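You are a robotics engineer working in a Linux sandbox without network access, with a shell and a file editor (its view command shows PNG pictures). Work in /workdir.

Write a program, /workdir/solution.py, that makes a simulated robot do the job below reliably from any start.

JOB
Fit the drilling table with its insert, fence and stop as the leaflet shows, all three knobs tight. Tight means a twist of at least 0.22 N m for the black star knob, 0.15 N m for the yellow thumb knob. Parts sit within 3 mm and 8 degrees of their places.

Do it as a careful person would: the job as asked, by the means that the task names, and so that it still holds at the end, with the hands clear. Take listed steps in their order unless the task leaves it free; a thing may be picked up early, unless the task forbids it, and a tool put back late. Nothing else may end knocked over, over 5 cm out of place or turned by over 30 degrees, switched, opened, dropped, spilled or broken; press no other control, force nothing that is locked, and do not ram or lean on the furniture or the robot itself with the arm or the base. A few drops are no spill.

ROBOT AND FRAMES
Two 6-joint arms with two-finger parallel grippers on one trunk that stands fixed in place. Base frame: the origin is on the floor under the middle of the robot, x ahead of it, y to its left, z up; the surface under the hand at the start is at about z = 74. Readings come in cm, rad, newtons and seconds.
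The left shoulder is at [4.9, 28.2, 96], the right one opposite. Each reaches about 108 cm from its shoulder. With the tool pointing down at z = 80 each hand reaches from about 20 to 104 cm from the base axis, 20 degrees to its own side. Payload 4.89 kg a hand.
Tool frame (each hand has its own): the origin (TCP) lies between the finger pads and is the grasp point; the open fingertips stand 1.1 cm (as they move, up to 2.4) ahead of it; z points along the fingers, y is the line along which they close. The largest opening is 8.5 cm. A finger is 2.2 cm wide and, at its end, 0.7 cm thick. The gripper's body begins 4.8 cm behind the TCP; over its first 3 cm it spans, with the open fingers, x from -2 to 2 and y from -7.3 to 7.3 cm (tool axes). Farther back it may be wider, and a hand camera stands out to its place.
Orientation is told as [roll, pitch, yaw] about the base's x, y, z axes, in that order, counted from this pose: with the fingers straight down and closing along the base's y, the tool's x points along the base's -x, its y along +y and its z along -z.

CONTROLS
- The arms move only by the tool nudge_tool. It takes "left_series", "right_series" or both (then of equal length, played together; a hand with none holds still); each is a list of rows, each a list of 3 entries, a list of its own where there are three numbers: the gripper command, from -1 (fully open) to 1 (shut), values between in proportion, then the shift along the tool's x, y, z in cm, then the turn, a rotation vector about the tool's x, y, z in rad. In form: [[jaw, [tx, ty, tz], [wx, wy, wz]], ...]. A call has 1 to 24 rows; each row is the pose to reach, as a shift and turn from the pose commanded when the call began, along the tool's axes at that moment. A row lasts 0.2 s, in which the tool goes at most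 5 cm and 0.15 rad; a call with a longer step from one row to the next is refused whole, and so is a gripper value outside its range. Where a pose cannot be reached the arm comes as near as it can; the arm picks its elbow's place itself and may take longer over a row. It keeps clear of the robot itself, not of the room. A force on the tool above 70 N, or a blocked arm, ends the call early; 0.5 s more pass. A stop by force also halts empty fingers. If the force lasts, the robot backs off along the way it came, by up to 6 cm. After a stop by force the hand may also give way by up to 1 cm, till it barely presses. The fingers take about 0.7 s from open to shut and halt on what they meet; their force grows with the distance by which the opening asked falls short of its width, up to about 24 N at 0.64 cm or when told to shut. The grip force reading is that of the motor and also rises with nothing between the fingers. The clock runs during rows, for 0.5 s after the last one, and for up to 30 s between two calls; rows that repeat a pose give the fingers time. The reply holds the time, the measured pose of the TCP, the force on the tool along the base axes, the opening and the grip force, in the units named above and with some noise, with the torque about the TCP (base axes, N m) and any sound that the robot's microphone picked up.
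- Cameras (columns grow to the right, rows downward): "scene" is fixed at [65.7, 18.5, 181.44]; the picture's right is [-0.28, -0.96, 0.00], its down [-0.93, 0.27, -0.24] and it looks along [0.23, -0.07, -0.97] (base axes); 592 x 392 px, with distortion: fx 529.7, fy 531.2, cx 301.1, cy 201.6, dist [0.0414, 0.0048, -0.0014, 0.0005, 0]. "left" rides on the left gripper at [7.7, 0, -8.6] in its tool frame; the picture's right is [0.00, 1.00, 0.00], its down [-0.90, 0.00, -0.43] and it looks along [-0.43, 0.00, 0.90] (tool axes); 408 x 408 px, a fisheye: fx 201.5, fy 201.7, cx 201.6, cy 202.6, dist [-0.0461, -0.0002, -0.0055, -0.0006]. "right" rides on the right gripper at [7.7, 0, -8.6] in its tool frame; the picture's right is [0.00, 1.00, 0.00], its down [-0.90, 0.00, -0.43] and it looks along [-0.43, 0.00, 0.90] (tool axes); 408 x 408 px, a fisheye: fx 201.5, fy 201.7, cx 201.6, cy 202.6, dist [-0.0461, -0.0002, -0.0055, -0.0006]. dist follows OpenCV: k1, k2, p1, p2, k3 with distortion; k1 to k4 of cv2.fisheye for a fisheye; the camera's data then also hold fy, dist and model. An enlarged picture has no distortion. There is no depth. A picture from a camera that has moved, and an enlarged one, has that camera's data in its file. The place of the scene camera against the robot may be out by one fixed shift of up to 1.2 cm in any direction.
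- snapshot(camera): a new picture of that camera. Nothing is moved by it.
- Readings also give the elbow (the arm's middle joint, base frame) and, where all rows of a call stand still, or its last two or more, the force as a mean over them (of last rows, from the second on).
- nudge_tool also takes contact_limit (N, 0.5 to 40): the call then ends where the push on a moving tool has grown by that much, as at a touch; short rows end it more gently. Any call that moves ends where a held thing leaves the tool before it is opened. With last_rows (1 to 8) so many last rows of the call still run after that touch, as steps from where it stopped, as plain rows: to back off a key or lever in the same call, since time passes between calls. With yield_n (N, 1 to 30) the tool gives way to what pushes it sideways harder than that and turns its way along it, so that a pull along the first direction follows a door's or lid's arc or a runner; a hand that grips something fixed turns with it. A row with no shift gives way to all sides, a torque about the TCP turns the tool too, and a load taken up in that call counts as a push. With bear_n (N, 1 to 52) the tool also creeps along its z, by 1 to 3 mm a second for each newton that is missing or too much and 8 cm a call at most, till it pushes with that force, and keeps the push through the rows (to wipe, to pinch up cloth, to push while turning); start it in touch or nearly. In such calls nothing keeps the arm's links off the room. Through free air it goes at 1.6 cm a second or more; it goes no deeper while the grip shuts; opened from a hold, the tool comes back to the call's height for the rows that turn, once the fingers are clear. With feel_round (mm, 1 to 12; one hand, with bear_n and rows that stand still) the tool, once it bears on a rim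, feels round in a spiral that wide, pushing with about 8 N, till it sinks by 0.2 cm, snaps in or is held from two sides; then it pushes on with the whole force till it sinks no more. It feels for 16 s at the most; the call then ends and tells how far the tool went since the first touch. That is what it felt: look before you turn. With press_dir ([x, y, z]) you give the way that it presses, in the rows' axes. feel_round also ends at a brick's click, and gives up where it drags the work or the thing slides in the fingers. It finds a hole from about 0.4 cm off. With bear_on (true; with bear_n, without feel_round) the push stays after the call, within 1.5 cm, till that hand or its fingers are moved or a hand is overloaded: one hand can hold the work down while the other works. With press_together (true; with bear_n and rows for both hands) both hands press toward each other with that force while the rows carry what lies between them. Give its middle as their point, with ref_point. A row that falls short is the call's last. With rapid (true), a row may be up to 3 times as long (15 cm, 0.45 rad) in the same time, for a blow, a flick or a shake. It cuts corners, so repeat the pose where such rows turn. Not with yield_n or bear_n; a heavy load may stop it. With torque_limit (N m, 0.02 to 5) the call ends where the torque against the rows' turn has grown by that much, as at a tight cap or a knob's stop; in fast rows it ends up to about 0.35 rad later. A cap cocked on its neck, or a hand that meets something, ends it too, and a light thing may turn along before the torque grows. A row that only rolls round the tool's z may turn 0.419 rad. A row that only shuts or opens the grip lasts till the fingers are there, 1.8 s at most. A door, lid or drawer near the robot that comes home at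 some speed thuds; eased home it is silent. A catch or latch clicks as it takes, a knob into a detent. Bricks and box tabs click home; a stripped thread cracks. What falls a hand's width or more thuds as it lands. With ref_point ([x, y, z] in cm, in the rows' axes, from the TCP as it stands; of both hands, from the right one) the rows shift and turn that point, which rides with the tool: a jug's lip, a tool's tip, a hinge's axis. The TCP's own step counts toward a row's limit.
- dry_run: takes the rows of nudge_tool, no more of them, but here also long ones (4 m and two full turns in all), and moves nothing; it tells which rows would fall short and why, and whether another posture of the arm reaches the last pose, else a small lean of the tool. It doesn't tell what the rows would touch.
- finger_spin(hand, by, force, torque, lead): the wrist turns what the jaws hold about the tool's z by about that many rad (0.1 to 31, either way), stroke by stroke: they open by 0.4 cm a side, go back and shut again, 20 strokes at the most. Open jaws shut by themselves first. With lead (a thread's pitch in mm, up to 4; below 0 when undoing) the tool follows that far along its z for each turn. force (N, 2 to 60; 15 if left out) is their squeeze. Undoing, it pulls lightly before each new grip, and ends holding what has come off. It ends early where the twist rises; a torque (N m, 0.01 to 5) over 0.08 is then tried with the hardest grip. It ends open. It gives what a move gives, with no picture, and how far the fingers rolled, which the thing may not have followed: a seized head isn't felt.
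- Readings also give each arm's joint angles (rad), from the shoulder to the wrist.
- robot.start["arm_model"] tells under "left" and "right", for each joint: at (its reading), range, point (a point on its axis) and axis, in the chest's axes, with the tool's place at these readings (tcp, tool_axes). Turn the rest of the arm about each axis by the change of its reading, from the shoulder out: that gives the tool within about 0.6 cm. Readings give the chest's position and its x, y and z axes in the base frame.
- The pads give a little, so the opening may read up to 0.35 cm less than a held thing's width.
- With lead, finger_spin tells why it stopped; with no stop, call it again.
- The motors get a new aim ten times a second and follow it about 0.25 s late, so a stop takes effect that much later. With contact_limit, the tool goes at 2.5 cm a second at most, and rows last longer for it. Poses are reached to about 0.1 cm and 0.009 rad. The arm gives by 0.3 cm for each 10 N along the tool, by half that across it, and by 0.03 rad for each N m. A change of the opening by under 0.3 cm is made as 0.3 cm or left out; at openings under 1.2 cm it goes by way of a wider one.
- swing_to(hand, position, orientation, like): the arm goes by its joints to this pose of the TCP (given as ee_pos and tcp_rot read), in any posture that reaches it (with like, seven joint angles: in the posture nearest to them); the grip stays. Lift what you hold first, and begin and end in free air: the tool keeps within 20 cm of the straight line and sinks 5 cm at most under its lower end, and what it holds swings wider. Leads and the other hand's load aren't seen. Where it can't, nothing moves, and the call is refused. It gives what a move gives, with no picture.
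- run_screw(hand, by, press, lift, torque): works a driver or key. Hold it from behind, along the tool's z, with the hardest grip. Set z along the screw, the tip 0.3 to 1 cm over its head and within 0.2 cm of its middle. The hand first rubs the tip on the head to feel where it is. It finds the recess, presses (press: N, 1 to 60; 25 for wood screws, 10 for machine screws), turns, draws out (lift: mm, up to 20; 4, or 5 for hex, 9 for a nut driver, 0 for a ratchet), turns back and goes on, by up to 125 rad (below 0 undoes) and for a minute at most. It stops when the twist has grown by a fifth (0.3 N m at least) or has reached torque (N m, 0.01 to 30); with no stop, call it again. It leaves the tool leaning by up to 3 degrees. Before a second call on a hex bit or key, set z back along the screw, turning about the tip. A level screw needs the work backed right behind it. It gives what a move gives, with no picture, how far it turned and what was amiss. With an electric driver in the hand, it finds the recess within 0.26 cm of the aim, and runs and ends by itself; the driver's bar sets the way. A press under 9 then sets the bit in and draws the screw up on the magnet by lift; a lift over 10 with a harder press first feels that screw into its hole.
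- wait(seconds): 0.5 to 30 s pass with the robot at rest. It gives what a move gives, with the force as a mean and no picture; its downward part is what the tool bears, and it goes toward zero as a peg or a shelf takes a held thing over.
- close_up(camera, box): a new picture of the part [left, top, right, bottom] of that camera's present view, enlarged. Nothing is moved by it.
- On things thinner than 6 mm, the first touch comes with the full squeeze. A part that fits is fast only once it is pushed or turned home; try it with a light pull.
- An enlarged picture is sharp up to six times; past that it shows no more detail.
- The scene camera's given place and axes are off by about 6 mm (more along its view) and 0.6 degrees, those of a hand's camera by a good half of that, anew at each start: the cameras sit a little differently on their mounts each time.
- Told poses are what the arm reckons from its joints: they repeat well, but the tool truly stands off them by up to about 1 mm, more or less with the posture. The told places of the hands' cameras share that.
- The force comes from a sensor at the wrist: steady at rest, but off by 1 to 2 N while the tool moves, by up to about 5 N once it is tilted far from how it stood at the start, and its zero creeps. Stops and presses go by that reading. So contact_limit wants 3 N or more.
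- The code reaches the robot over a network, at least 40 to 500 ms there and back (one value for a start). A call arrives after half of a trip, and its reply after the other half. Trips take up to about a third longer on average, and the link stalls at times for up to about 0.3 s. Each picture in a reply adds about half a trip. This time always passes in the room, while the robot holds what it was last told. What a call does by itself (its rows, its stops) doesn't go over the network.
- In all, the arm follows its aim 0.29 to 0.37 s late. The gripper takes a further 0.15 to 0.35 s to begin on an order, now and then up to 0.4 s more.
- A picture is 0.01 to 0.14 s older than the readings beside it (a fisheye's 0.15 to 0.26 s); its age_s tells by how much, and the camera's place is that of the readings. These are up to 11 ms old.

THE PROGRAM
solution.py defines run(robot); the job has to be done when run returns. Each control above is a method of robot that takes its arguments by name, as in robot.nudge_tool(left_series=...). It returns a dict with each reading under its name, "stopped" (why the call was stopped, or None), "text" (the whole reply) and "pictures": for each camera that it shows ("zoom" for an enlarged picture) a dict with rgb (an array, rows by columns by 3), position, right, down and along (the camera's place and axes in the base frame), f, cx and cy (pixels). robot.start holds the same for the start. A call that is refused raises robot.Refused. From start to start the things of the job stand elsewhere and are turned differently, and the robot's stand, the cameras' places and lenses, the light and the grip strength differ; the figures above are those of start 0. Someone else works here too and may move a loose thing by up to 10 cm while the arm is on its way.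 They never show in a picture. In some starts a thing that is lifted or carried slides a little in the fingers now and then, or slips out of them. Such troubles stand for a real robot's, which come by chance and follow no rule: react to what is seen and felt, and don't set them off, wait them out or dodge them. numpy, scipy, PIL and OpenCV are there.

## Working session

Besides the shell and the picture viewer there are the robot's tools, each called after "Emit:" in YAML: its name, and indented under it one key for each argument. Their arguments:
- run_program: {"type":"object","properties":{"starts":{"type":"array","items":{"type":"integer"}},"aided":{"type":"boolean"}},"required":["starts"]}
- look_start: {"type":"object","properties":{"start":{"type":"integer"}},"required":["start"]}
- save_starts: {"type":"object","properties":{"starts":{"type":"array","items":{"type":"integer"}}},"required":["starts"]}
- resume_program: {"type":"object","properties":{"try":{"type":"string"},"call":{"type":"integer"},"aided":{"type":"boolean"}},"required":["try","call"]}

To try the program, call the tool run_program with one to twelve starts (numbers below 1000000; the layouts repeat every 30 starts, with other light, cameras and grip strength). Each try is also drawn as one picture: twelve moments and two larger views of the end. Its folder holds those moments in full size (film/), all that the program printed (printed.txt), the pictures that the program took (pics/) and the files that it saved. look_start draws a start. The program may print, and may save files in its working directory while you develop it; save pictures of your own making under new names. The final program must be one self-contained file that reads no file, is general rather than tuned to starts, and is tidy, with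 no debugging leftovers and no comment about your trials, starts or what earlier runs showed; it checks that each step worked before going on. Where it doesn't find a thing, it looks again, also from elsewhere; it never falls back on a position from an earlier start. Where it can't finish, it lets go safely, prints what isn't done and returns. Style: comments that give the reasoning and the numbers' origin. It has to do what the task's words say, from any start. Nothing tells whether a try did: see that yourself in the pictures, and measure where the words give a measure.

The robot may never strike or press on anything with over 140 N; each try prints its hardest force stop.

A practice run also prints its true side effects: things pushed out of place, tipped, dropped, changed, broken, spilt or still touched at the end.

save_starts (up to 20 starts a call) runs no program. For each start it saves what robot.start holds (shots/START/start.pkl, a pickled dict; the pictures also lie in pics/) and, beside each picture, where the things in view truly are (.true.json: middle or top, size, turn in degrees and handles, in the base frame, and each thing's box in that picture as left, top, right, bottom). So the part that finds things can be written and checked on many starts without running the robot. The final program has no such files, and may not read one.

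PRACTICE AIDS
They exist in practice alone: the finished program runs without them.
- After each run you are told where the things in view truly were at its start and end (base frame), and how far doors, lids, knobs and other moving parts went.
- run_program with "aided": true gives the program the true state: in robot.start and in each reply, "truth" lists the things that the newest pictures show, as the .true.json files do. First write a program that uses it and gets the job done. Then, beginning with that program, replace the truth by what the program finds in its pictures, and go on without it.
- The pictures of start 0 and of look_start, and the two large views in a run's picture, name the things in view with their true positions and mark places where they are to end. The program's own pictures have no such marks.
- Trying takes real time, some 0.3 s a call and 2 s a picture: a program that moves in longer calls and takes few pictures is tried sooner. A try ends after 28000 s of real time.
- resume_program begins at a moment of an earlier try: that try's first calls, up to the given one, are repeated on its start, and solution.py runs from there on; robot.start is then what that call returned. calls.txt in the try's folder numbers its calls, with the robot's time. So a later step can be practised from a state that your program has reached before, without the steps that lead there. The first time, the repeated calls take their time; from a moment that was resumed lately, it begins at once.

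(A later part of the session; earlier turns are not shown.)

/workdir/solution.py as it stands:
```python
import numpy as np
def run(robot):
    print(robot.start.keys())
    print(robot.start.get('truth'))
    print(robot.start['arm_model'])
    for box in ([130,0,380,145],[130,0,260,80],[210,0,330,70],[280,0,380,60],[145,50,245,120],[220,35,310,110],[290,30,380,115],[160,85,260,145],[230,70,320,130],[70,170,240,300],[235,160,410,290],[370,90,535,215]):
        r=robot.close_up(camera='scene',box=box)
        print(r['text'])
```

View /workdir/pics/leaf.png

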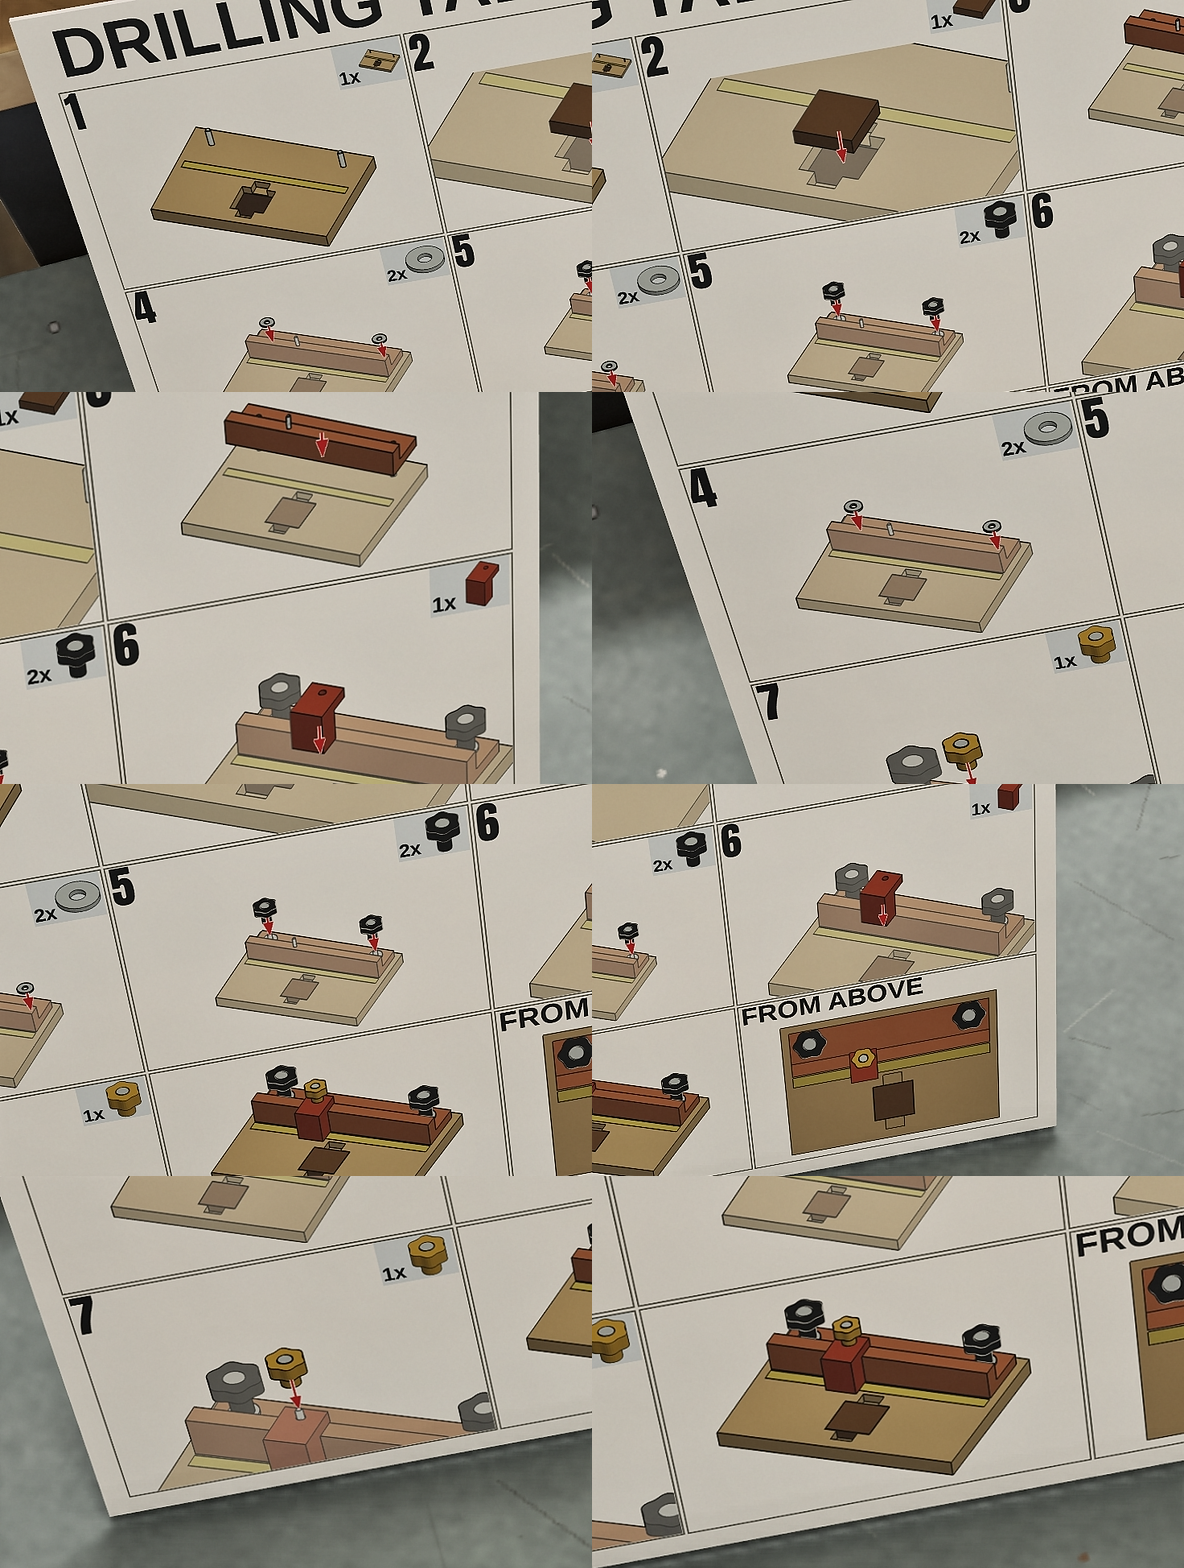

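View /workdir/pics/starts0.png

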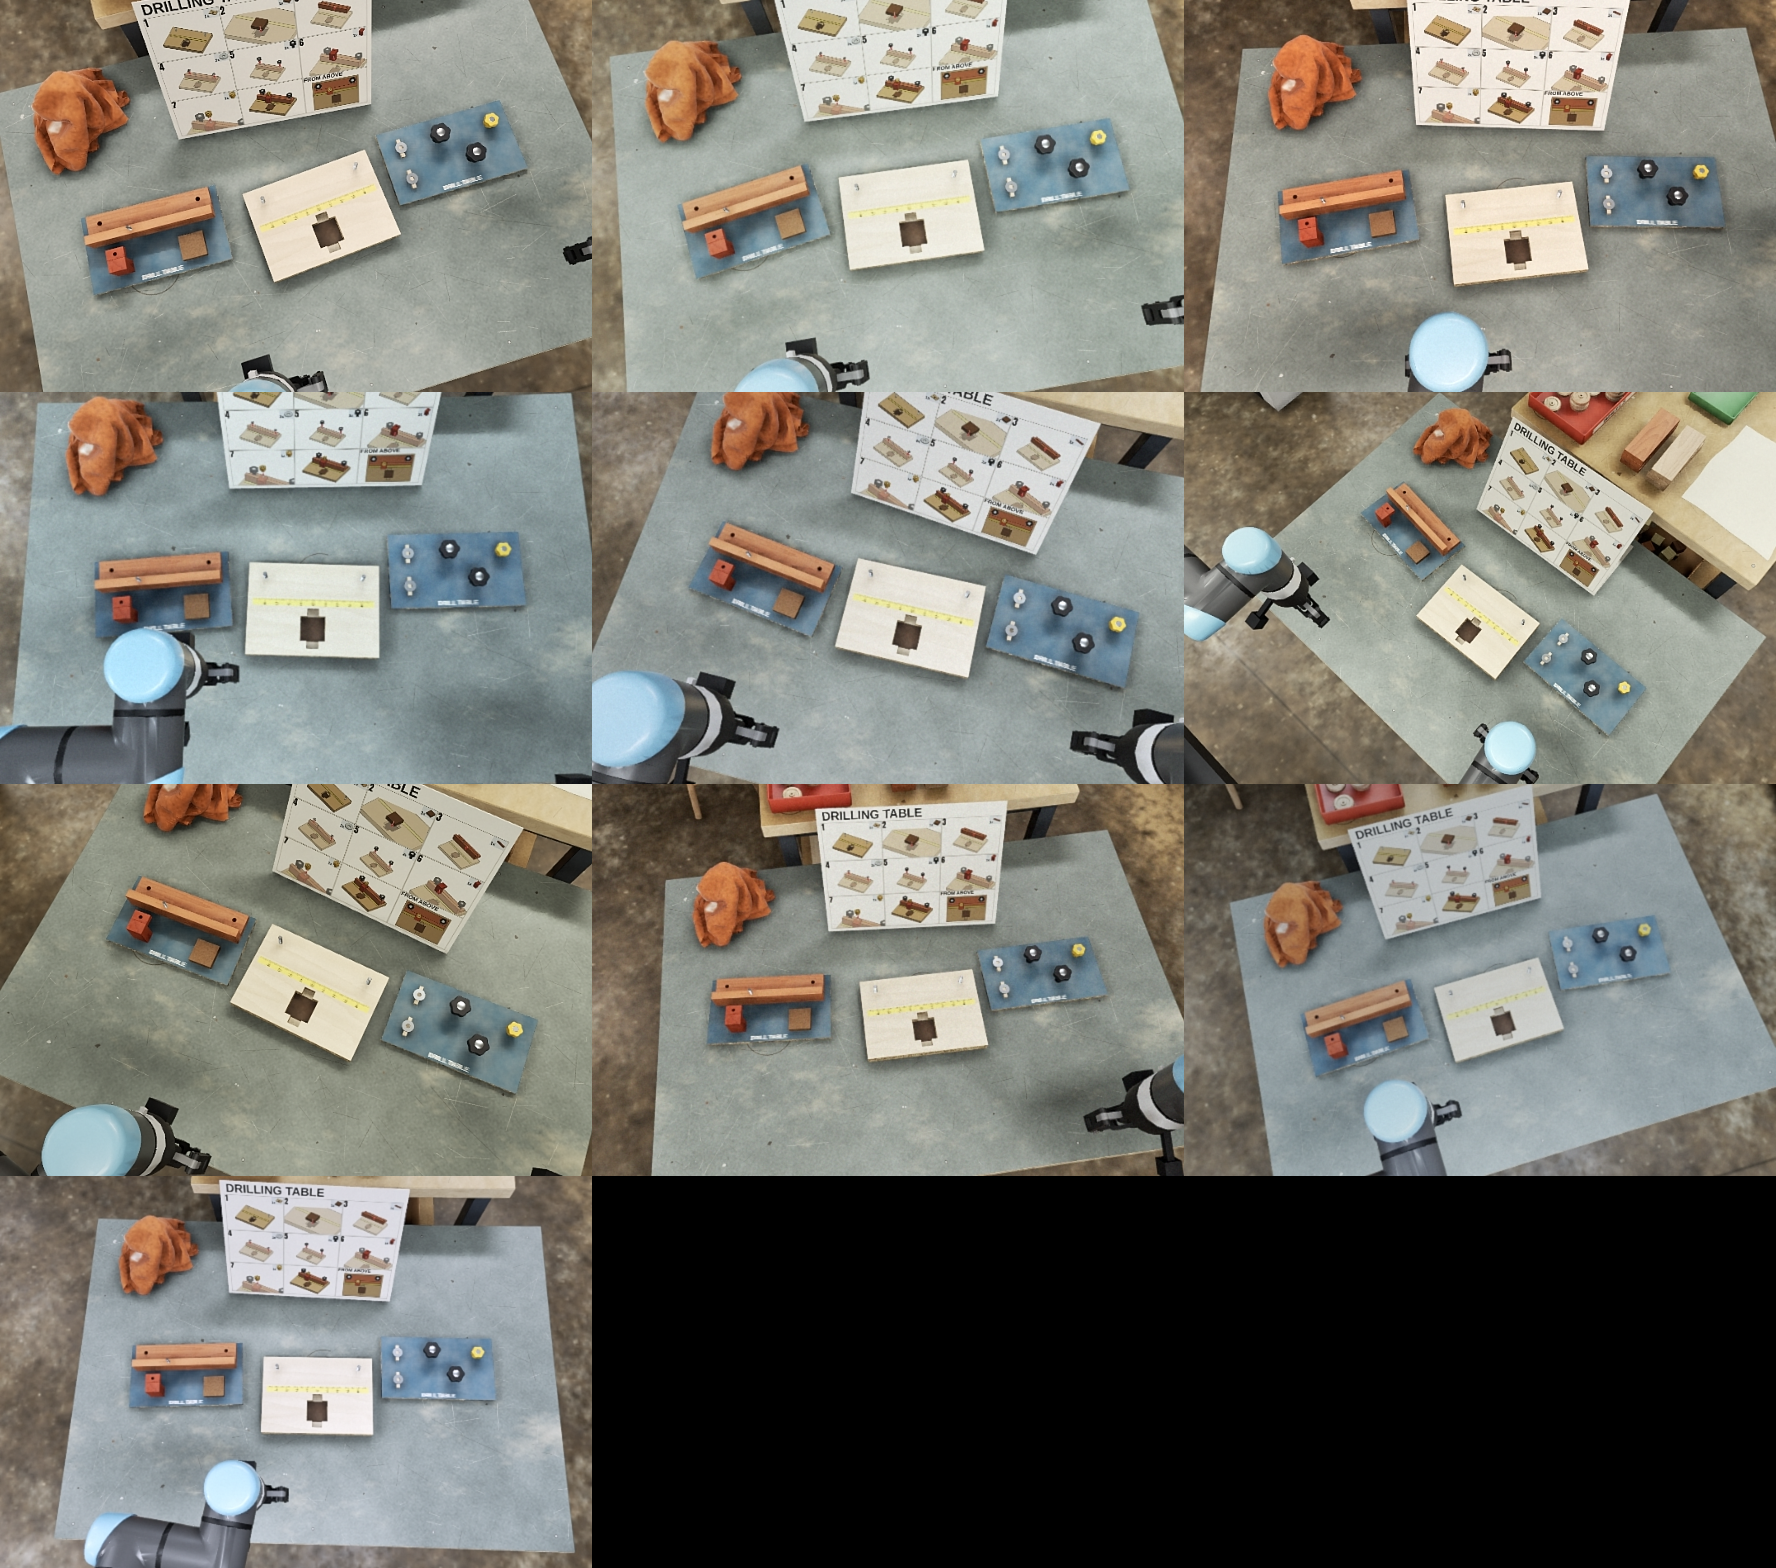

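View /workdir/pics/starts1.png

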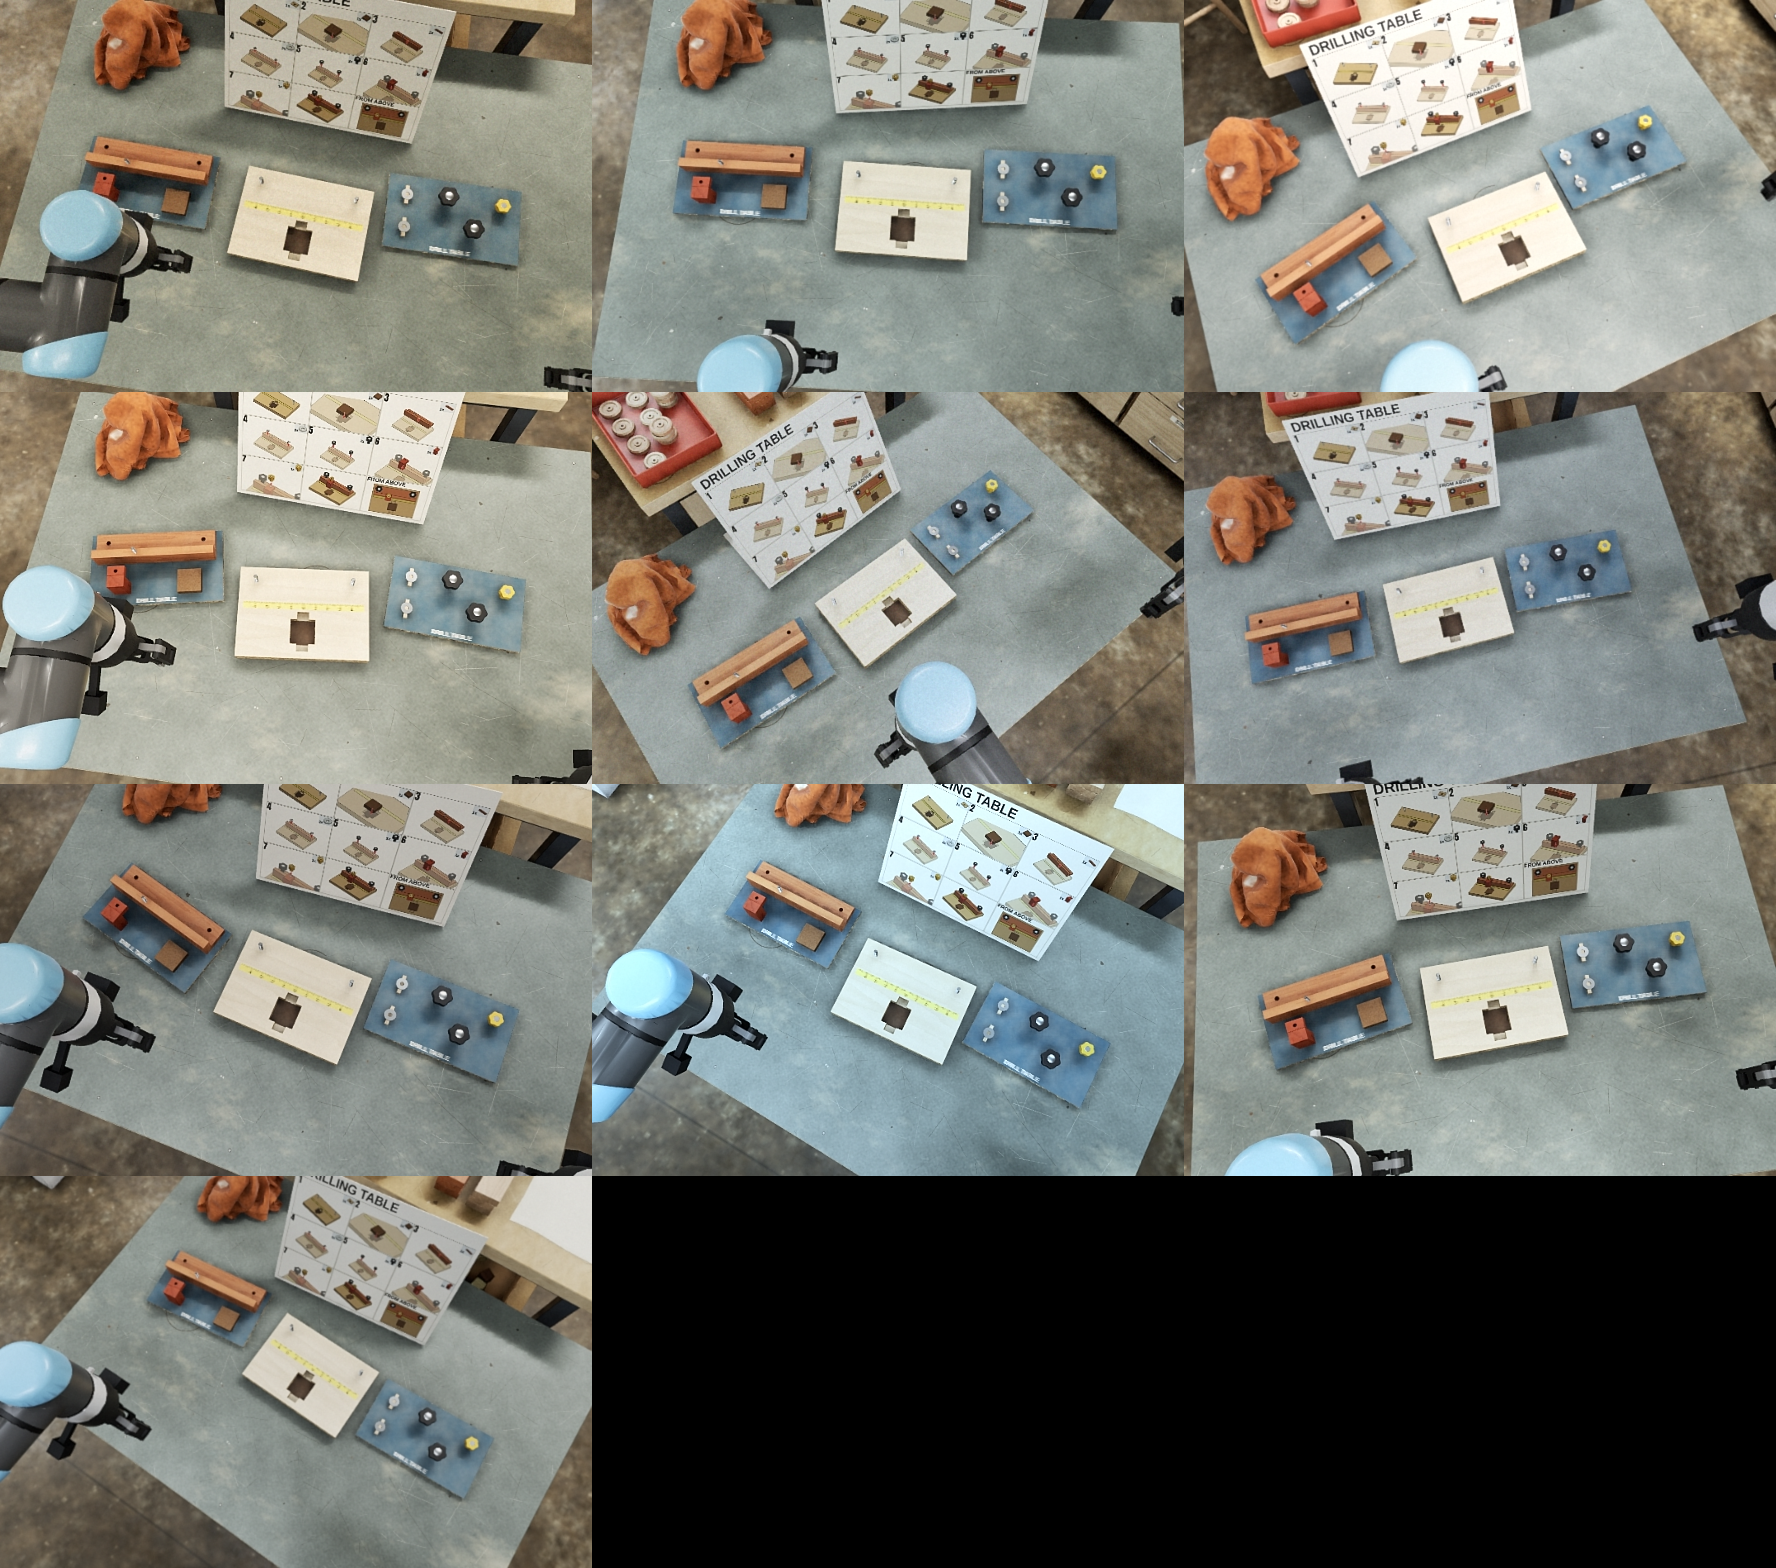

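```bash
cd /workdir; cat > /tmp/a.py <<'EOF'
import json,pickle,numpy as np
for s in range(20):
    T=json.load(open(f'shots/{s}/pics/000_scene.true.json'))['things']
    st=pickle.load(open(f'shots/{s}/start.pkl','rb'))
    p=st['pictures']['scene']
    print(s,'L',st['left_ee_pos'],st['left_tcp_rot'],'R',st['right_ee_pos'],st['right_tcp_rot'],'cam',p['position'],p['f'],p['rgb'].shape, 'chest',st['chest position'], st['pictures']['left']['rgb'].shape, st['pictures']['left']['f'])
    print('   ',' '.join(f"{t['name'].split()[-1][:4]}{t['centre']}@{t['yaw']:.0f}" for t in T).replace(', ',','))
print({k:v for k,v in p.items() if k!='rgb'})
print(st['text'])
for s in range(20):
    T=json.load(open(f'shots/{s}/pics/000_scene.true.json'))['things']
    print(s,[t['size'] for t in T][:4])
EOF
python3 /tmp/a.py
```

```text
0 L [59.77, 24.19, 104.71] [0.0, 0.0, 0.0] R [65.91, -28.56, 100.87] [0.002, 0.0, 0.0] cam [ 65.7   18.5  181.44] 529.7 (392, 592, 3) chest [0.01, -0.01, 96.0] (408, 408, 3) 201.5
    tabl[87.6,7.8,76.7]@-86 inse[88.8,34.1,75.6]@-92 fenc[96.9,40.9,78.1]@-92 stop[89.4,48.1,77.5]@-92 wash[89.5,-12.5,75.8]@-90 wash[96.5,-12.5,75.8]@-90 knob[96.5,-20.5,76.9]@-90 knob[90.5,-26.0,76.9]@-90 knob[96.5,-32.0,76.3]@-90 boar[93.0,-22.5,74.8]@-90
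1 L [61.09, 27.44, 102.93] [0.0, -0.002, 0.002] R [62.37, -22.83, 108.83] [0.0, 0.0, 0.0] cam [ 66.55  15.17 182.02] 529.7 (392, 592, 3) chest [-0.0, 0.0, 96.01] (408, 408, 3) 201.5
    tabl[87.4,8.9,76.7]@-91 inse[89.4,33.2,75.6]@-81 fenc[96.0,41.3,78.1]@-81 stop[87.3,47.0,77.5]@-81 wash[89.5,-12.5,75.8]@-90 wash[96.5,-12.5,75.8]@-90 knob[96.5,-20.5,76.9]@-90 knob[90.5,-26.0,76.9]@-90 knob[96.5,-32.0,76.3]@-90 boar[91.7,40.6,74.4]@-81
2 L [57.85, 18.79, 98.97] [0.0, 0.0, -0.002] R [70.11, -37.69, 102.31] [-0.002, 0.0, 0.002] cam [ 52.13  15.01 179.79] 529.7 (392, 592, 3) chest [-0.01, 0.02, 96.01] (408, 408, 3) 201.5
    tabl[84.7,7.3,76.7]@-86 inse[87.9,34.5,75.6]@-82 fenc[94.8,42.5,78.1]@-82 stop[86.2,48.4,77.5]@-82 wash[89.8,-12.8,75.8]@-94 wash[96.8,-13.2,75.8]@-94 knob[96.3,-21.2,76.9]@-94 knob[89.9,-26.3,76.9]@-94 knob[95.5,-32.7,76.3]@-94 boar[92.6,-23.0,74.8]@-94
3 L [70.71, 27.49, 99.77] [0.0, 0.0, 0.0] R [52.0, -21.07, 107.38] [0.0, 0.0, 0.0] cam [ 66.47  11.14 182.96] 529.7 (392, 592, 3) chest [-0.01, -0.01, 95.99] (408, 408, 3) 201.5
    tabl[85.0,7.8,76.7]@-93 inse[86.2,31.7,75.6]@-86 fenc[93.6,39.2,78.1]@-86 stop[85.5,45.7,77.5]@-86 wash[89.5,-12.5,75.8]@-90 wash[96.5,-12.5,75.8]@-90 knob[96.5,-20.5,76.9]@-90 knob[90.5,-26.0,76.9]@-90 knob[96.5,-32.0,76.3]@-90 boar[89.2,38.9,74.4]@-86
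4 L [60.65, 26.4, 108.08] [-0.002, 0.0, 0.0] R [69.88, -25.69, 102.51] [0.0, 0.002, 0.002] cam [ 63.46   3.72 180.1 ] 529.7 (392, 592, 3) chest [-0.01, -0.01, 96.01] (408, 408, 3) 201.5
    tabl[88.2,7.2,76.7]@-89 inse[84.8,32.3,75.6]@-98 fenc[93.5,38.1,78.1]@-98 stop[86.8,46.1,77.5]@-98 wash[90.3,-12.9,75.8]@-93 wash[97.3,-13.3,75.8]@-93 knob[96.9,-21.3,76.9]@-93 knob[90.7,-26.5,76.9]@-93 knob[96.3,-32.8,76.3]@-93 boar[93.3,-23.1,74.8]@-93
5 L [56.87, 29.43, 106.61] [-0.002, 0.002, 0.0] R [62.37, -20.66, 100.81] [0.0, 0.0, 0.0] cam [ 55.46 -21.44 211.62] 529.7 (392, 592, 3) chest [0.0, 0.01, 95.99] (408, 408, 3) 201.5
    tabl[85.3,7.7,76.7]@-87 inse[88.7,33.6,75.6]@-96 fenc[97.3,39.7,78.1]@-96 stop[90.4,47.5,77.5]@-96 wash[89.5,-12.5,75.8]@-90 wash[96.5,-12.5,75.8]@-90 knob[96.5,-20.5,76.9]@-90 knob[90.5,-26.0,76.9]@-90 knob[96.5,-32.0,76.3]@-90 boar[93.0,-22.5,74.8]@-90
6 L [53.47, 16.84, 101.89] [-0.002, 0.0, 0.0] R [63.28, -28.11, 107.64] [0.0, 0.0, 0.0] cam [ 60.84  -0.75 181.17] 529.7 (392, 592, 3) chest [-0.02, 0.0, 96.0] (408, 408, 3) 201.5
    tabl[88.9,8.5,76.7]@-94 inse[88.0,32.0,75.6]@-89 fenc[95.7,39.1,78.1]@-89 stop[87.9,46.0,77.5]@-89 wash[89.5,-12.5,75.8]@-90 wash[96.5,-12.5,75.8]@-90 knob[96.5,-20.5,76.9]@-90 knob[90.5,-26.0,76.9]@-90 knob[96.5,-32.0,76.3]@-90 boar[93.0,-22.5,74.8]@-90
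7 L [41.74, 60.81, 105.2] [0.0, 0.0, 0.0] R [52.92, -18.5, 100.85] [0.0, -0.002, 0.0] cam [ 41.55  20.53 189.66] 529.7 (392, 592, 3) chest [0.01, -0.01, 95.99] (408, 408, 3) 201.5
    tabl[86.1,7.7,76.7]@-91 inse[88.7,35.7,75.6]@-95 fenc[97.1,42.0,78.1]@-95 stop[90.0,49.6,77.5]@-95 wash[89.5,-12.5,75.8]@-90 wash[96.5,-12.5,75.8]@-90 knob[96.5,-20.5,76.9]@-90 knob[90.5,-26.0,76.9]@-90 knob[96.5,-32.0,76.3]@-90
8 L [62.22, 30.71, 104.15] [-0.002, 0.0, 0.0] R [38.3, -61.93, 105.09] [0.0, 0.0, 0.0] cam [ 53.77  21.28 200.99] 529.7 (392, 592, 3) chest [-0.0, -0.0, 95.99] (408, 408, 3) 201.5
    tabl[85.7,8.9,76.7]@-89 inse[87.7,34.0,75.6]@-87 fenc[95.2,41.4,78.1]@-87 stop[87.2,48.0,77.5]@-87 wash[90.1,-12.0,75.8]@-97 wash[97.1,-12.8,75.8]@-97 knob[96.1,-20.8,76.9]@-97 knob[89.4,-25.5,76.9]@-97 knob[94.6,-32.2,76.3]@-97 boar[90.9,41.2,74.4]@-87
9 L [59.63, 20.36, 99.15] [0.0, 0.0, -0.002] R [37.88, -62.16, 106.29] [0.0, 0.002, -0.002] cam [ 55.45   9.78 203.4 ] 529.7 (392, 592, 3) chest [0.02, -0.0, 96.0] (408, 408, 3) 201.5
    tabl[85.0,7.5,76.7]@-90 inse[86.7,33.1,75.6]@-87 fenc[94.2,40.5,78.1]@-87 stop[86.2,47.1,77.5]@-87 wash[89.5,-12.5,75.8]@-90 wash[96.5,-12.5,75.8]@-90 knob[96.5,-20.5,76.9]@-90 knob[90.5,-26.0,76.9]@-90 knob[96.5,-32.0,76.3]@-90 boar[89.9,40.3,74.4]@-87
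10 L [72.15, 30.84, 99.49] [0.0, 0.0, 0.0] R [64.23, -34.69, 104.54] [0.0, 0.0, 0.0] cam [ 63.09   6.06 184.38] 529.7 (392, 592, 3) chest [0.01, -0.01, 96.0] (408, 408, 3) 201.5
    tabl[87.1,8.6,76.7]@-94 inse[87.6,35.3,75.6]@-91 fenc[95.6,42.1,78.1]@-91 stop[88.1,49.3,77.5]@-91 wash[89.5,-12.5,75.8]@-90 wash[96.5,-12.5,75.8]@-90 knob[96.5,-20.5,76.9]@-90 knob[90.5,-26.0,76.9]@-90 knob[96.5,-32.0,76.3]@-90 boar[91.2,42.2,74.4]@-91 boar[93.0,-22.5,74.8]@-90
11 L [57.89, 24.12, 101.22] [0.0, -0.002, -0.002] R [68.33, -36.78, 105.0] [-0.003, 0.0, 0.002] cam [ 64.82   9.92 184.24] 529.7 (392, 592, 3) chest [-0.0, -0.01, 96.0] (408, 408, 3) 201.5
    tabl[86.4,8.1,76.7]@-91 inse[87.7,35.4,75.6]@-90 fenc[95.5,42.5,78.1]@-90 stop[87.8,49.4,77.5]@-90 wash[89.5,-12.5,75.8]@-90 wash[96.5,-12.5,75.8]@-90 knob[96.5,-20.5,76.9]@-90 knob[90.5,-26.0,76.9]@-90 knob[96.5,-32.0,76.3]@-90 boar[93.0,-22.5,74.8]@-90
12 L [57.76, 28.86, 105.76] [0.0, 0.0, 0.002] R [66.36, -31.84, 103.78] [0.0, 0.0, 0.0] cam [ 53.18  26.58 178.15] 529.7 (392, 592, 3) chest [-0.02, 0.02, 96.0] (408, 408, 3) 201.5
    tabl[85.3,7.0,76.7]@-90 inse[90.9,33.3,75.6]@-76 fenc[96.9,42.0,78.1]@-76 stop[87.7,47.0,77.5]@-76 wash[89.5,-12.5,75.8]@-90 wash[96.5,-12.5,75.8]@-90 knob[96.5,-20.5,76.9]@-90 knob[90.5,-26.0,76.9]@-90 knob[96.5,-32.0,76.3]@-90 boar[93.0,-22.5,74.8]@-90
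13 L [68.75, 31.98, 102.7] [0.0, 0.0, 0.0] R [58.16, -30.59, 102.72] [0.0, 0.0, 0.0] cam [ 57.71   4.64 181.45] 529.7 (392, 592, 3) chest [0.0, 0.0, 95.99] (408, 408, 3) 201.5
    tabl[85.9,8.1,76.7]@-84 inse[89.6,32.8,75.6]@-79 fenc[96.0,41.2,78.1]@-79 stop[87.1,46.6,77.5]@-79 wash[90.0,-12.9,75.8]@-93 wash[97.0,-13.3,75.8]@-93 knob[96.5,-21.3,76.9]@-93 knob[90.2,-26.5,76.9]@-93 knob[95.9,-32.8,76.3]@-93 boar[91.7,40.3,74.4]@-79
14 L [60.26, 23.73, 104.78] [0.002, 0.0, 0.0] R [52.07, -20.76, 108.15] [0.0, 0.0, 0.0] cam [ 57.73  32.24 179.13] 474.6 (392, 592, 3) chest [0.01, 0.01, 95.99] (408, 408, 3) 201.5
    tabl[88.8,8.0,76.7]@-89 inse[87.2,33.7,75.6]@-94 fenc[95.5,40.2,78.1]@-94 stop[88.3,47.7,77.5]@-94 wash[89.0,-12.7,75.8]@-88 wash[96.0,-12.5,75.8]@-88 knob[96.2,-20.5,76.9]@-88 knob[90.4,-26.2,76.9]@-88 knob[96.6,-32.0,76.3]@-88
15 L [55.99, 22.59, 106.67] [-0.002, -0.002, 0.004] R [68.39, -36.51, 107.87] [-0.002, -0.002, 0.002] cam [ 62.61   5.26 183.43] 462.4 (392, 592, 3) chest [-0.01, -0.01, 96.02] (408, 408, 3) 201.5
    tabl[89.1,7.9,76.7]@-88 inse[86.5,33.5,75.6]@-89 fenc[94.2,40.6,78.1]@-89 stop[86.5,47.5,77.5]@-89 wash[89.5,-12.0,75.8]@-92 wash[96.5,-12.3,75.8]@-92 knob[96.1,-20.3,76.9]@-92 knob[89.9,-25.5,76.9]@-92 knob[95.7,-31.8,76.3]@-92 boar[92.6,-22.1,74.8]@-92
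16 L [65.66, 27.24, 104.68] [0.0, 0.0, 0.0] R [67.36, -37.58, 100.65] [-0.002, 0.0, 0.002] cam [ 62.78  -2.7  181.79] 529.7 (392, 592, 3) chest [0.01, -0.0, 95.99] (408, 408, 3) 201.5
    tabl[86.1,7.4,76.7]@-92 inse[84.9,34.2,75.6]@-105 fenc[94.3,38.9,78.1]@-105 stop[88.8,47.7,77.5]@-105 wash[89.4,-12.3,75.8]@-92 wash[96.4,-12.6,75.8]@-92 knob[96.2,-20.6,76.9]@-92 knob[90.0,-25.9,76.9]@-92 knob[95.8,-32.0,76.3]@-92 boar[92.6,-22.4,74.8]@-92 boar[90.1,40.0,74.4]@-105
17 L [63.79, 27.2, 102.36] [0.0, 0.0, 0.0] R [58.37, -27.46, 98.51] [0.0, 0.0, 0.0] cam [ 65.94  -3.2  181.43] 485.0 (392, 592, 3) chest [-0.0, 0.0, 96.02] (408, 408, 3) 201.5
    tabl[86.8,7.2,76.7]@-85 inse[88.9,33.2,75.6]@-88 fenc[96.5,40.4,78.1]@-88 stop[88.7,47.2,77.5]@-88 wash[89.5,-12.5,75.8]@-90 wash[96.5,-12.5,75.8]@-90 knob[96.5,-20.5,76.9]@-90 knob[90.5,-26.0,76.9]@-90 knob[96.5,-32.0,76.3]@-90 boar[92.2,40.3,74.4]@-88 boar[93.0,-22.5,74.8]@-90
18 L [61.04, 29.6, 108.62] [-0.002, -0.002, 0.0] R [65.38, -27.52, 107.1] [0.0, 0.0, 0.0] cam [ 62.18  14.34 180.85] 529.7 (392, 592, 3) chest [-0.0, 0.0, 95.99] (408, 408, 3) 201.5
    tabl[88.5,7.9,76.7]@-87 inse[89.3,32.3,75.6]@-78 fenc[95.5,40.8,78.1]@-78 stop[86.5,46.1,77.5]@-78 wash[89.8,-12.1,75.8]@-90 wash[96.8,-12.2,75.8]@-90 knob[96.7,-20.2,76.9]@-90 knob[90.7,-25.6,76.9]@-90 knob[96.6,-31.7,76.3]@-90 boar[93.2,-22.1,74.8]@-90
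19 L [59.48, 27.39, 102.46] [0.003, -0.002, -0.005] R [52.65, -19.11, 103.38] [0.0, 0.0, 0.0] cam [ 65.78  -7.03 182.23] 451.7 (392, 592, 3) chest [-0.01, -0.0, 96.01] (408, 408, 3) 201.5
    tabl[90.3,7.7,76.7]@-91 inse[90.5,33.0,75.6]@-83 fenc[97.5,40.9,78.1]@-83 stop[89.0,46.9,77.5]@-83 wash[88.7,-13.0,75.8]@-87 wash[95.7,-12.7,75.8]@-87 knob[96.0,-20.6,76.9]@-87 knob[90.3,-26.4,76.9]@-87 knob[96.6,-32.1,76.3]@-87
{'position': array([ 65.78,  -7.03, 182.23]), 'right': array([ 0.5577, -0.8301,  0.    ]), 'down': array([-0.8028, -0.5393, -0.2542]), 'along': array([ 0.211 ,  0.1418, -0.9672]), 'f': 451.7, 'cx': 301.1, 'cy': 201.6, 'fy': 453.0, 'dist': array([ 0.0414,  0.0048, -0.0014,  0.0005,  0.    ]), 'model': 'radial', 'age_s': 0.037}
t: 0.0
left_ee_pos: [59.48, 27.39, 102.46]
left_tcp_rot: [0.003, -0.002, -0.005]
left_force: [0.0, 0.0, 0.0]
left_ft_torque: [0.0, 0.0, 0.0]
left_finger_gap: 8.5
left_grip_force: 0.1
left_joint angles: [0.024, 0.148, 0.0, 1.717, 1.868, 1.574, 0.019]
left_elbow: [12.17, 41.19, 138.0]
right_ee_pos: [52.65, -19.11, 103.38]
right_tcp_rot: [0.0, 0.0, 0.0]
right_force: [0.0, 0.0, 0.0]
right_ft_torque: [0.0, 0.0, 0.0]
right_finger_gap: 8.5
right_grip_force: 0.0
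right_joint angles: [0.195, 0.059, 0.0, 1.791, 1.85, 1.571, 0.195]
right_elbow: [8.39, -40.79, 138.4]
chest position: [-0.01, -0.0, 96.01]
chest axes: [[1.0, 0.0, 0.0], [0.0, 1.0, 0.0], [0.0, 0.0, 1.0]]
0 [[27.0, 19.0, 5.5], [5.0, 5.0, 1.4], [25.0, 6.3, 6.4], [3.4, 4.4, 5.2]]
1 [[27.0, 19.0, 5.5], [5.0, 5.0, 1.4], [25.0, 6.3, 6.4], [3.4, 4.4, 5.2]]
2 [[27.0, 19.0, 5.5], [5.0, 5.0, 1.4], [25.0, 6.3, 6.4], [3.4, 4.4, 5.2]]
3 [[27.0, 19.0, 5.5], [5.0, 5.0, 1.4], [25.0, 6.3, 6.4], [3.4, 4.4, 5.2]]
4 [[27.0, 19.0, 5.5], [5.0, 5.0, 1.4], [25.0, 6.3, 6.4], [3.4, 4.4, 5.2]]
5 [[27.0, 19.0, 5.5], [5.0, 5.0, 1.4], [25.0, 6.3, 6.4], [3.4, 4.4, 5.2]]
6 [[27.0, 19.0, 5.5], [5.0, 5.0, 1.4], [25.0, 6.3, 6.4], [3.4, 4.4, 5.2]]
7 [[27.0, 19.0, 5.5], [5.0, 5.0, 1.4], [25.0, 6.3, 6.4], [3.4, 4.4, 5.2]]
8 [[27.0, 19.0, 5.5], [5.0, 5.0, 1.4], [25.0, 6.3, 6.4], [3.4, 4.4, 5.2]]
9 [[27.0, 19.0, 5.5], [5.0, 5.0, 1.4], [25.0, 6.3, 6.4], [3.4, 4.4, 5.2]]
10 [[27.0, 19.0, 5.5], [5.0, 5.0, 1.4], [25.0, 6.3, 6.4], [3.4, 4.4, 5.2]]
11 [[27.0, 19.0, 5.5], [5.0, 5.0, 1.4], [25.0, 6.3, 6.4], [3.4, 4.4, 5.2]]
12 [[27.0, 19.0, 5.5], [5.0, 5.0, 1.4], [25.0, 6.3, 6.4], [3.4, 4.4, 5.2]]
13 [[27.0, 19.0, 5.5], [5.0, 5.0, 1.4], [25.0, 6.3, 6.4], [3.4, 4.4, 5.2]]
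14 [[27.0, 19.0, 5.5], [5.0, 5.0, 1.4], [25.0, 6.3, 6.4], [3.4, 4.4, 5.2]]
15 [[27.0, 19.0, 5.5], [5.0, 5.0, 1.4], [25.0, 6.3, 6.4], [3.4, 4.4, 5.2]]
16 [[27.0, 19.0, 5.5], [5.0, 5.0, 1.4], [25.0, 6.3, 6.4], [3.4, 4.4, 5.2]]
17 [[27.0, 19.0, 5.5], [5.0, 5.0, 1.4], [25.0, 6.3, 6.4], [3.4, 4.4, 5.2]]
18 [[27.0, 19.0, 5.5], [5.0, 5.0, 1.4], [25.0, 6.3, 6.4], [3.4, 4.4, 5.2]]
19 [[27.0, 19.0, 5.5], [5.0, 5.0, 1.4], [25.0, 6.3, 6.4], [3.4, 4.4, 5.2]]
```

```bash
cd /workdir; mkdir -p dev; cat > dev/lib0.py <<'EOF'
import numpy as np, time, pickle
from scipy.spatial.transform import Rotation as Rot
R0=np.diag([-1.,1,-1])
def rpy2R(r): return Rot.from_euler('xyz',r).as_matrix()@R0
def R2rpy(R): return Rot.from_matrix(R@R0).as_euler('xyz')
def down(yaw,lean=0,leandir=0):
    ax=np.array([np.sin(leandir),-np.cos(leandir),0])
    return Rot.from_rotvec(ax*lean).as_matrix()@rpy2R([0,0,yaw])
class Bot:
    def __init__(s,robot):
        s.r=robot; s.last=robot.start; s.jaw={'left':-1,'right':-1}
    def pose(s,h):
        return np.array(s.last[h+'_ee_pos'],float), rpy2R(s.last[h+'_tcp_rot'])
    def rows(s,h,p,R,jaw,step=4.0,astep=0.13):
        p0,Rc=s.pose(h)
        d=Rc.T@(np.array(p)-p0); w=Rot.from_matrix(Rc.T@R).as_rotvec()
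        n=int(max(1,np.ceil(np.linalg.norm(d)/step),np.ceil(np.linalg.norm(w)/astep)))
        return [[jaw,list(map(float,d*k/n)),list(map(float,w*k/n))] for k in range(1,n+1)]
    def go(s,h,p,R=None,jaw=None,step=4.0,**kw):
        if R is None: R=s.pose(h)[1]
        if jaw is not None: s.jaw[h]=jaw
        while True:
            rows=s.rows(h,p,R,s.jaw[h],step)
            s.last=s.r.nudge_tool(**{h+'_series':rows[:24]},**kw)
            if len(rows)<=24 or s.last['stopped']: break
        s.show(h,p)
        return s.last
    def show(s,h,p=None):
        l=s.last
        print('t',l['t'],h,'aim',None if p is None else np.round(p,2),'at',l[h+'_ee_pos'],l[h+'_tcp_rot'],'F',l[h+'_force'],'T',l[h+'_ft_torque'],'gap',l[h+'_finger_gap'],l[h+'_grip_force'],'stop',l['stopped'],list(l.get('pictures',{})))
    def grip(s,h,jaw):
        s.jaw[h]=jaw
        s.last=s.r.nudge_tool(**{h+'_series':[[jaw,[0,0,0],[0,0,0]]]})
        s.show(h); return s.last
    def dry(s,h,p,R):
        p0,Rc=s.pose(h)
        d=Rc.T@(np.array(p)-p0); w=Rot.from_matrix(Rc.T@R).as_rotvec()
        r=s.r.dry_run(**{h+'_series':[[s.jaw[h],list(map(float,d)),list(map(float,w))]]})
        print('dry',h,p,r['text']); return r
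EOF
cat > dev/e1.py <<'EOF'
def run(robot):
    b=Bot(robot)
    for h,p in [('right',[96.5,-12.5,77]),('right',[96.5,-20.5,78]),('right',[94,-2.7,81]),('left',[94,18.3,81]),('left',[94,-2.7,81]),('right',[94,18.3,81]),('left',[97,41,78]),('left',[97,41,88])]:
        r=b.dry(h,p,down(0))
    print(r)
    t=time.time()
    r=b.go('left',[82,10,92],down(0))
    print(time.time()-t, r['text'], r.keys())
    t=time.time()
    r=robot.snapshot(camera='left'); print(time.time()-t,r['text'],r.keys())
    t=time.time()
    r=robot.close_up(camera='left',box=[100,100,300,300]); print(time.time()-t,r['text'],{k:v for k,v in r['pictures']['zoom'].items() if k!='rgb'},r['pictures']['zoom']['rgb'].shape)
    r=b.go('left',[88,41,92],down(0))
    r=robot.snapshot(camera='left')
    r=robot.close_up(camera='left',box=[100,100,300,300])
    r=b.go('right',[88,-22,90],down(0))
    r=robot.snapshot(camera='right')
    r=robot.close_up(camera='right',box=[100,100,300,300])
    # low, slanted views
    r=b.go('left',[74,52,82],down(-0.5,0.6,-0.5))
    r=robot.close_up(camera='left',box=[130,80,290,240])
    r=b.go('right',[84,-22,79],down(0,0.6,0))
    r=robot.close_up(camera='right',box=[100,60,300,260])
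EOF
cat dev/lib0.py dev/e1.py > solution.py
```

```text
(no output)
```

Emit:
run_program:
  starts: [0]
  aided: true

```text
start 0: the program ran to its end; ended at 16 s after 21 calls; force stops 0; side effects: none; picture: runs/003_start0/film.png
truly, at the start (base frame, cm): drilling table middle [87.6, 7.8, 76.7], turned -86.0 degrees; drilling insert middle [88.8, 34.1, 75.6], turned -92.0 degrees; drilling fence middle [96.9, 40.9, 78.1], turned -92.0 degrees; fence stop middle [89.4, 48.1, 77.5], turned -92.0 degrees; fence washer middle [89.5, -12.5, 75.8], turned -90.0 degrees; fence washer middle [96.5, -12.5, 75.8], turned -90.0 degrees; black star knob middle [96.5, -20.5, 76.9], turned -90.0 degrees; black star knob middle [90.5, -26.0, 76.9], turned -90.0 degrees; yellow thumb knob middle [96.5, -32.0, 76.3], turned -90.0 degrees; knob board middle [93.0, -22.5, 74.8], turned -90.0 degrees
truly, at the end (base frame, cm): drilling table middle [87.6, 7.8, 76.7], turned -86.0 degrees; drilling insert middle [88.8, 34.1, 75.6], turned -92.0 degrees; drilling fence middle [96.9, 40.9, 78.1], turned -92.0 degrees; fence stop middle [89.4, 48.1, 77.5], turned -92.0 degrees; fence washer middle [89.5, -12.5, 75.8], turned -90.0 degrees; fence washer middle [96.5, -12.5, 75.8], turned -90.0 degrees; black star knob middle [96.5, -20.5, 76.9], turned -90.0 degrees; black star knob middle [90.5, -26.0, 76.9], turned -90.0 degrees; yellow thumb knob middle [96.5, -32.0, 76.3], turned -90.0 degrees; knob board middle [93.0, -22.5, 74.8], turned -90.0 degrees; fence board middle [92.5, 41.0, 74.4], turned -92.0 degrees
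[2.9, 2.7, 2.8], 'yaw': -90.0, 'tilt': 0, 'foot_top_z': [74.9, 77.7]}, {'name': 'knob board', 'centre': [93.0, -22.5, 74.8], 'size': [28.0, 16.0, 1.7], 'yaw': -90.0, 'tilt': 0, 'foot_top_z': [74.0, 75.7]}], 'pictures': {}}
t 4.4 left aim [82 10 92] at [82.01, 10.06, 92.11] [0.0, 0.0, 0.0] F [0.4, -0.3, -0.3] T [0.03, 0.06, 0.0] gap 8.52 0.1 stop None []
0.8566303253173828 t: 4.4
left_ee_pos: [82.01, 10.06, 92.11]
left_tcp_rot: [0.0, 0.0, 0.0]
left_force: [0.4, -0.3, -0.3]
left_ft_torque: [0.03, 0.06, 0.0]
left_finger_gap: 8.52
left_grip_force: 0.1
left_joint angles: [0.234, 0.88, 0.0, 0.866, 1.745, 1.571, 0.234]
left_elbow: [37.71, 33.7, 123.1]
right_ee_pos: [65.91, -28.56, 100.88]
right_tcp_rot: [0.002, 0.0, 0.0]
right_force: [-0.2, -0.1, -0.2]
right_ft_torque: [0.01, -0.03, 0.0]
right_finger_gap: 8.52
right_grip_force: 0.1
right_joint angles: [0.0, 0.297, 0.0, 1.574, 1.871, 1.569, 0.0]
right_elbow: [18.42, -41.3, 136.6]
left joints allow a turn about the tool's z of: [3.142, -2.793]
chest position: [0.01, -0.01, 96.0]
chest axes: [[1.0, 0.0, 0.0], [0.0, 1.0, 0.0], [0.0, 0.0, 1.0]] dict_keys(['stopped', 'text', 't', 'left_ee_pos', 'left_tcp_rot', 'left_force', 'left_ft_torque', 'left_finger_gap', 'left_grip_force', 'left_joint angles', 'left_elbow', 'right_ee_pos', 'right_tcp_rot', 'right_force', 'right_ft_torque', 'right_finger_gap', 'right_grip_force', 'right_joint angles', 'right_elbow', "left joints allow a turn about the tool's z of", 'chest position', 'chest axes', 'truth', 'pictures'])
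0.593757152557373 taken dict_keys(['stopped', 'text', 'taken', 'truth', 'pictures'])
0.42572879791259766 1.62 times; it has an f, cx and cy of its own {'position': array([ 74.36,  10.03, 100.76]), 'right': array([ 6.e-04,  1.e+00, -1.e-04]), 'down': array([ 9.020e-01, -6.000e-04,  4.316e-01]), 'along': array([ 4.316e-01, -3.000e-04, -9.020e-01]), 'f': 327.0, 'cx': 208.0, 'cy': 210.5, 'age_s': 0.254} (408, 408, 3)
t 8.2 left aim [88 41 92] at [88.02, 40.95, 91.86] [0.0, 0.0, 0.0] F [0.2, -0.5, -0.1] T [0.06, 0.04, -0.01] gap 8.52 0.0 stop None []
t 10.8 right aim [ 88 -22  90] at [87.93, -21.95, 90.03] [0.0, 0.002, 0.0] F [-0.7, 0.3, 0.1] T [-0.05, -0.11, -0.01] gap 8.52 0.0 stop None []
t 13.2 left aim [74 52 82] at [73.91, 51.93, 82.07] [0.0, -0.6, -0.501] F [0.0, 1.6, 0.4] T [-0.16, 0.02, -0.12] gap 8.52 0.1 stop None []
t 15.2 right aim [ 84 -22  79] at [84.08, -22.04, 79.01] [0.002, -0.602, 0.002] F [-0.6, 0.5, -0.2] T [-0.1, -0.1, 0.0] gap 8.52 0.1 stop None []
```

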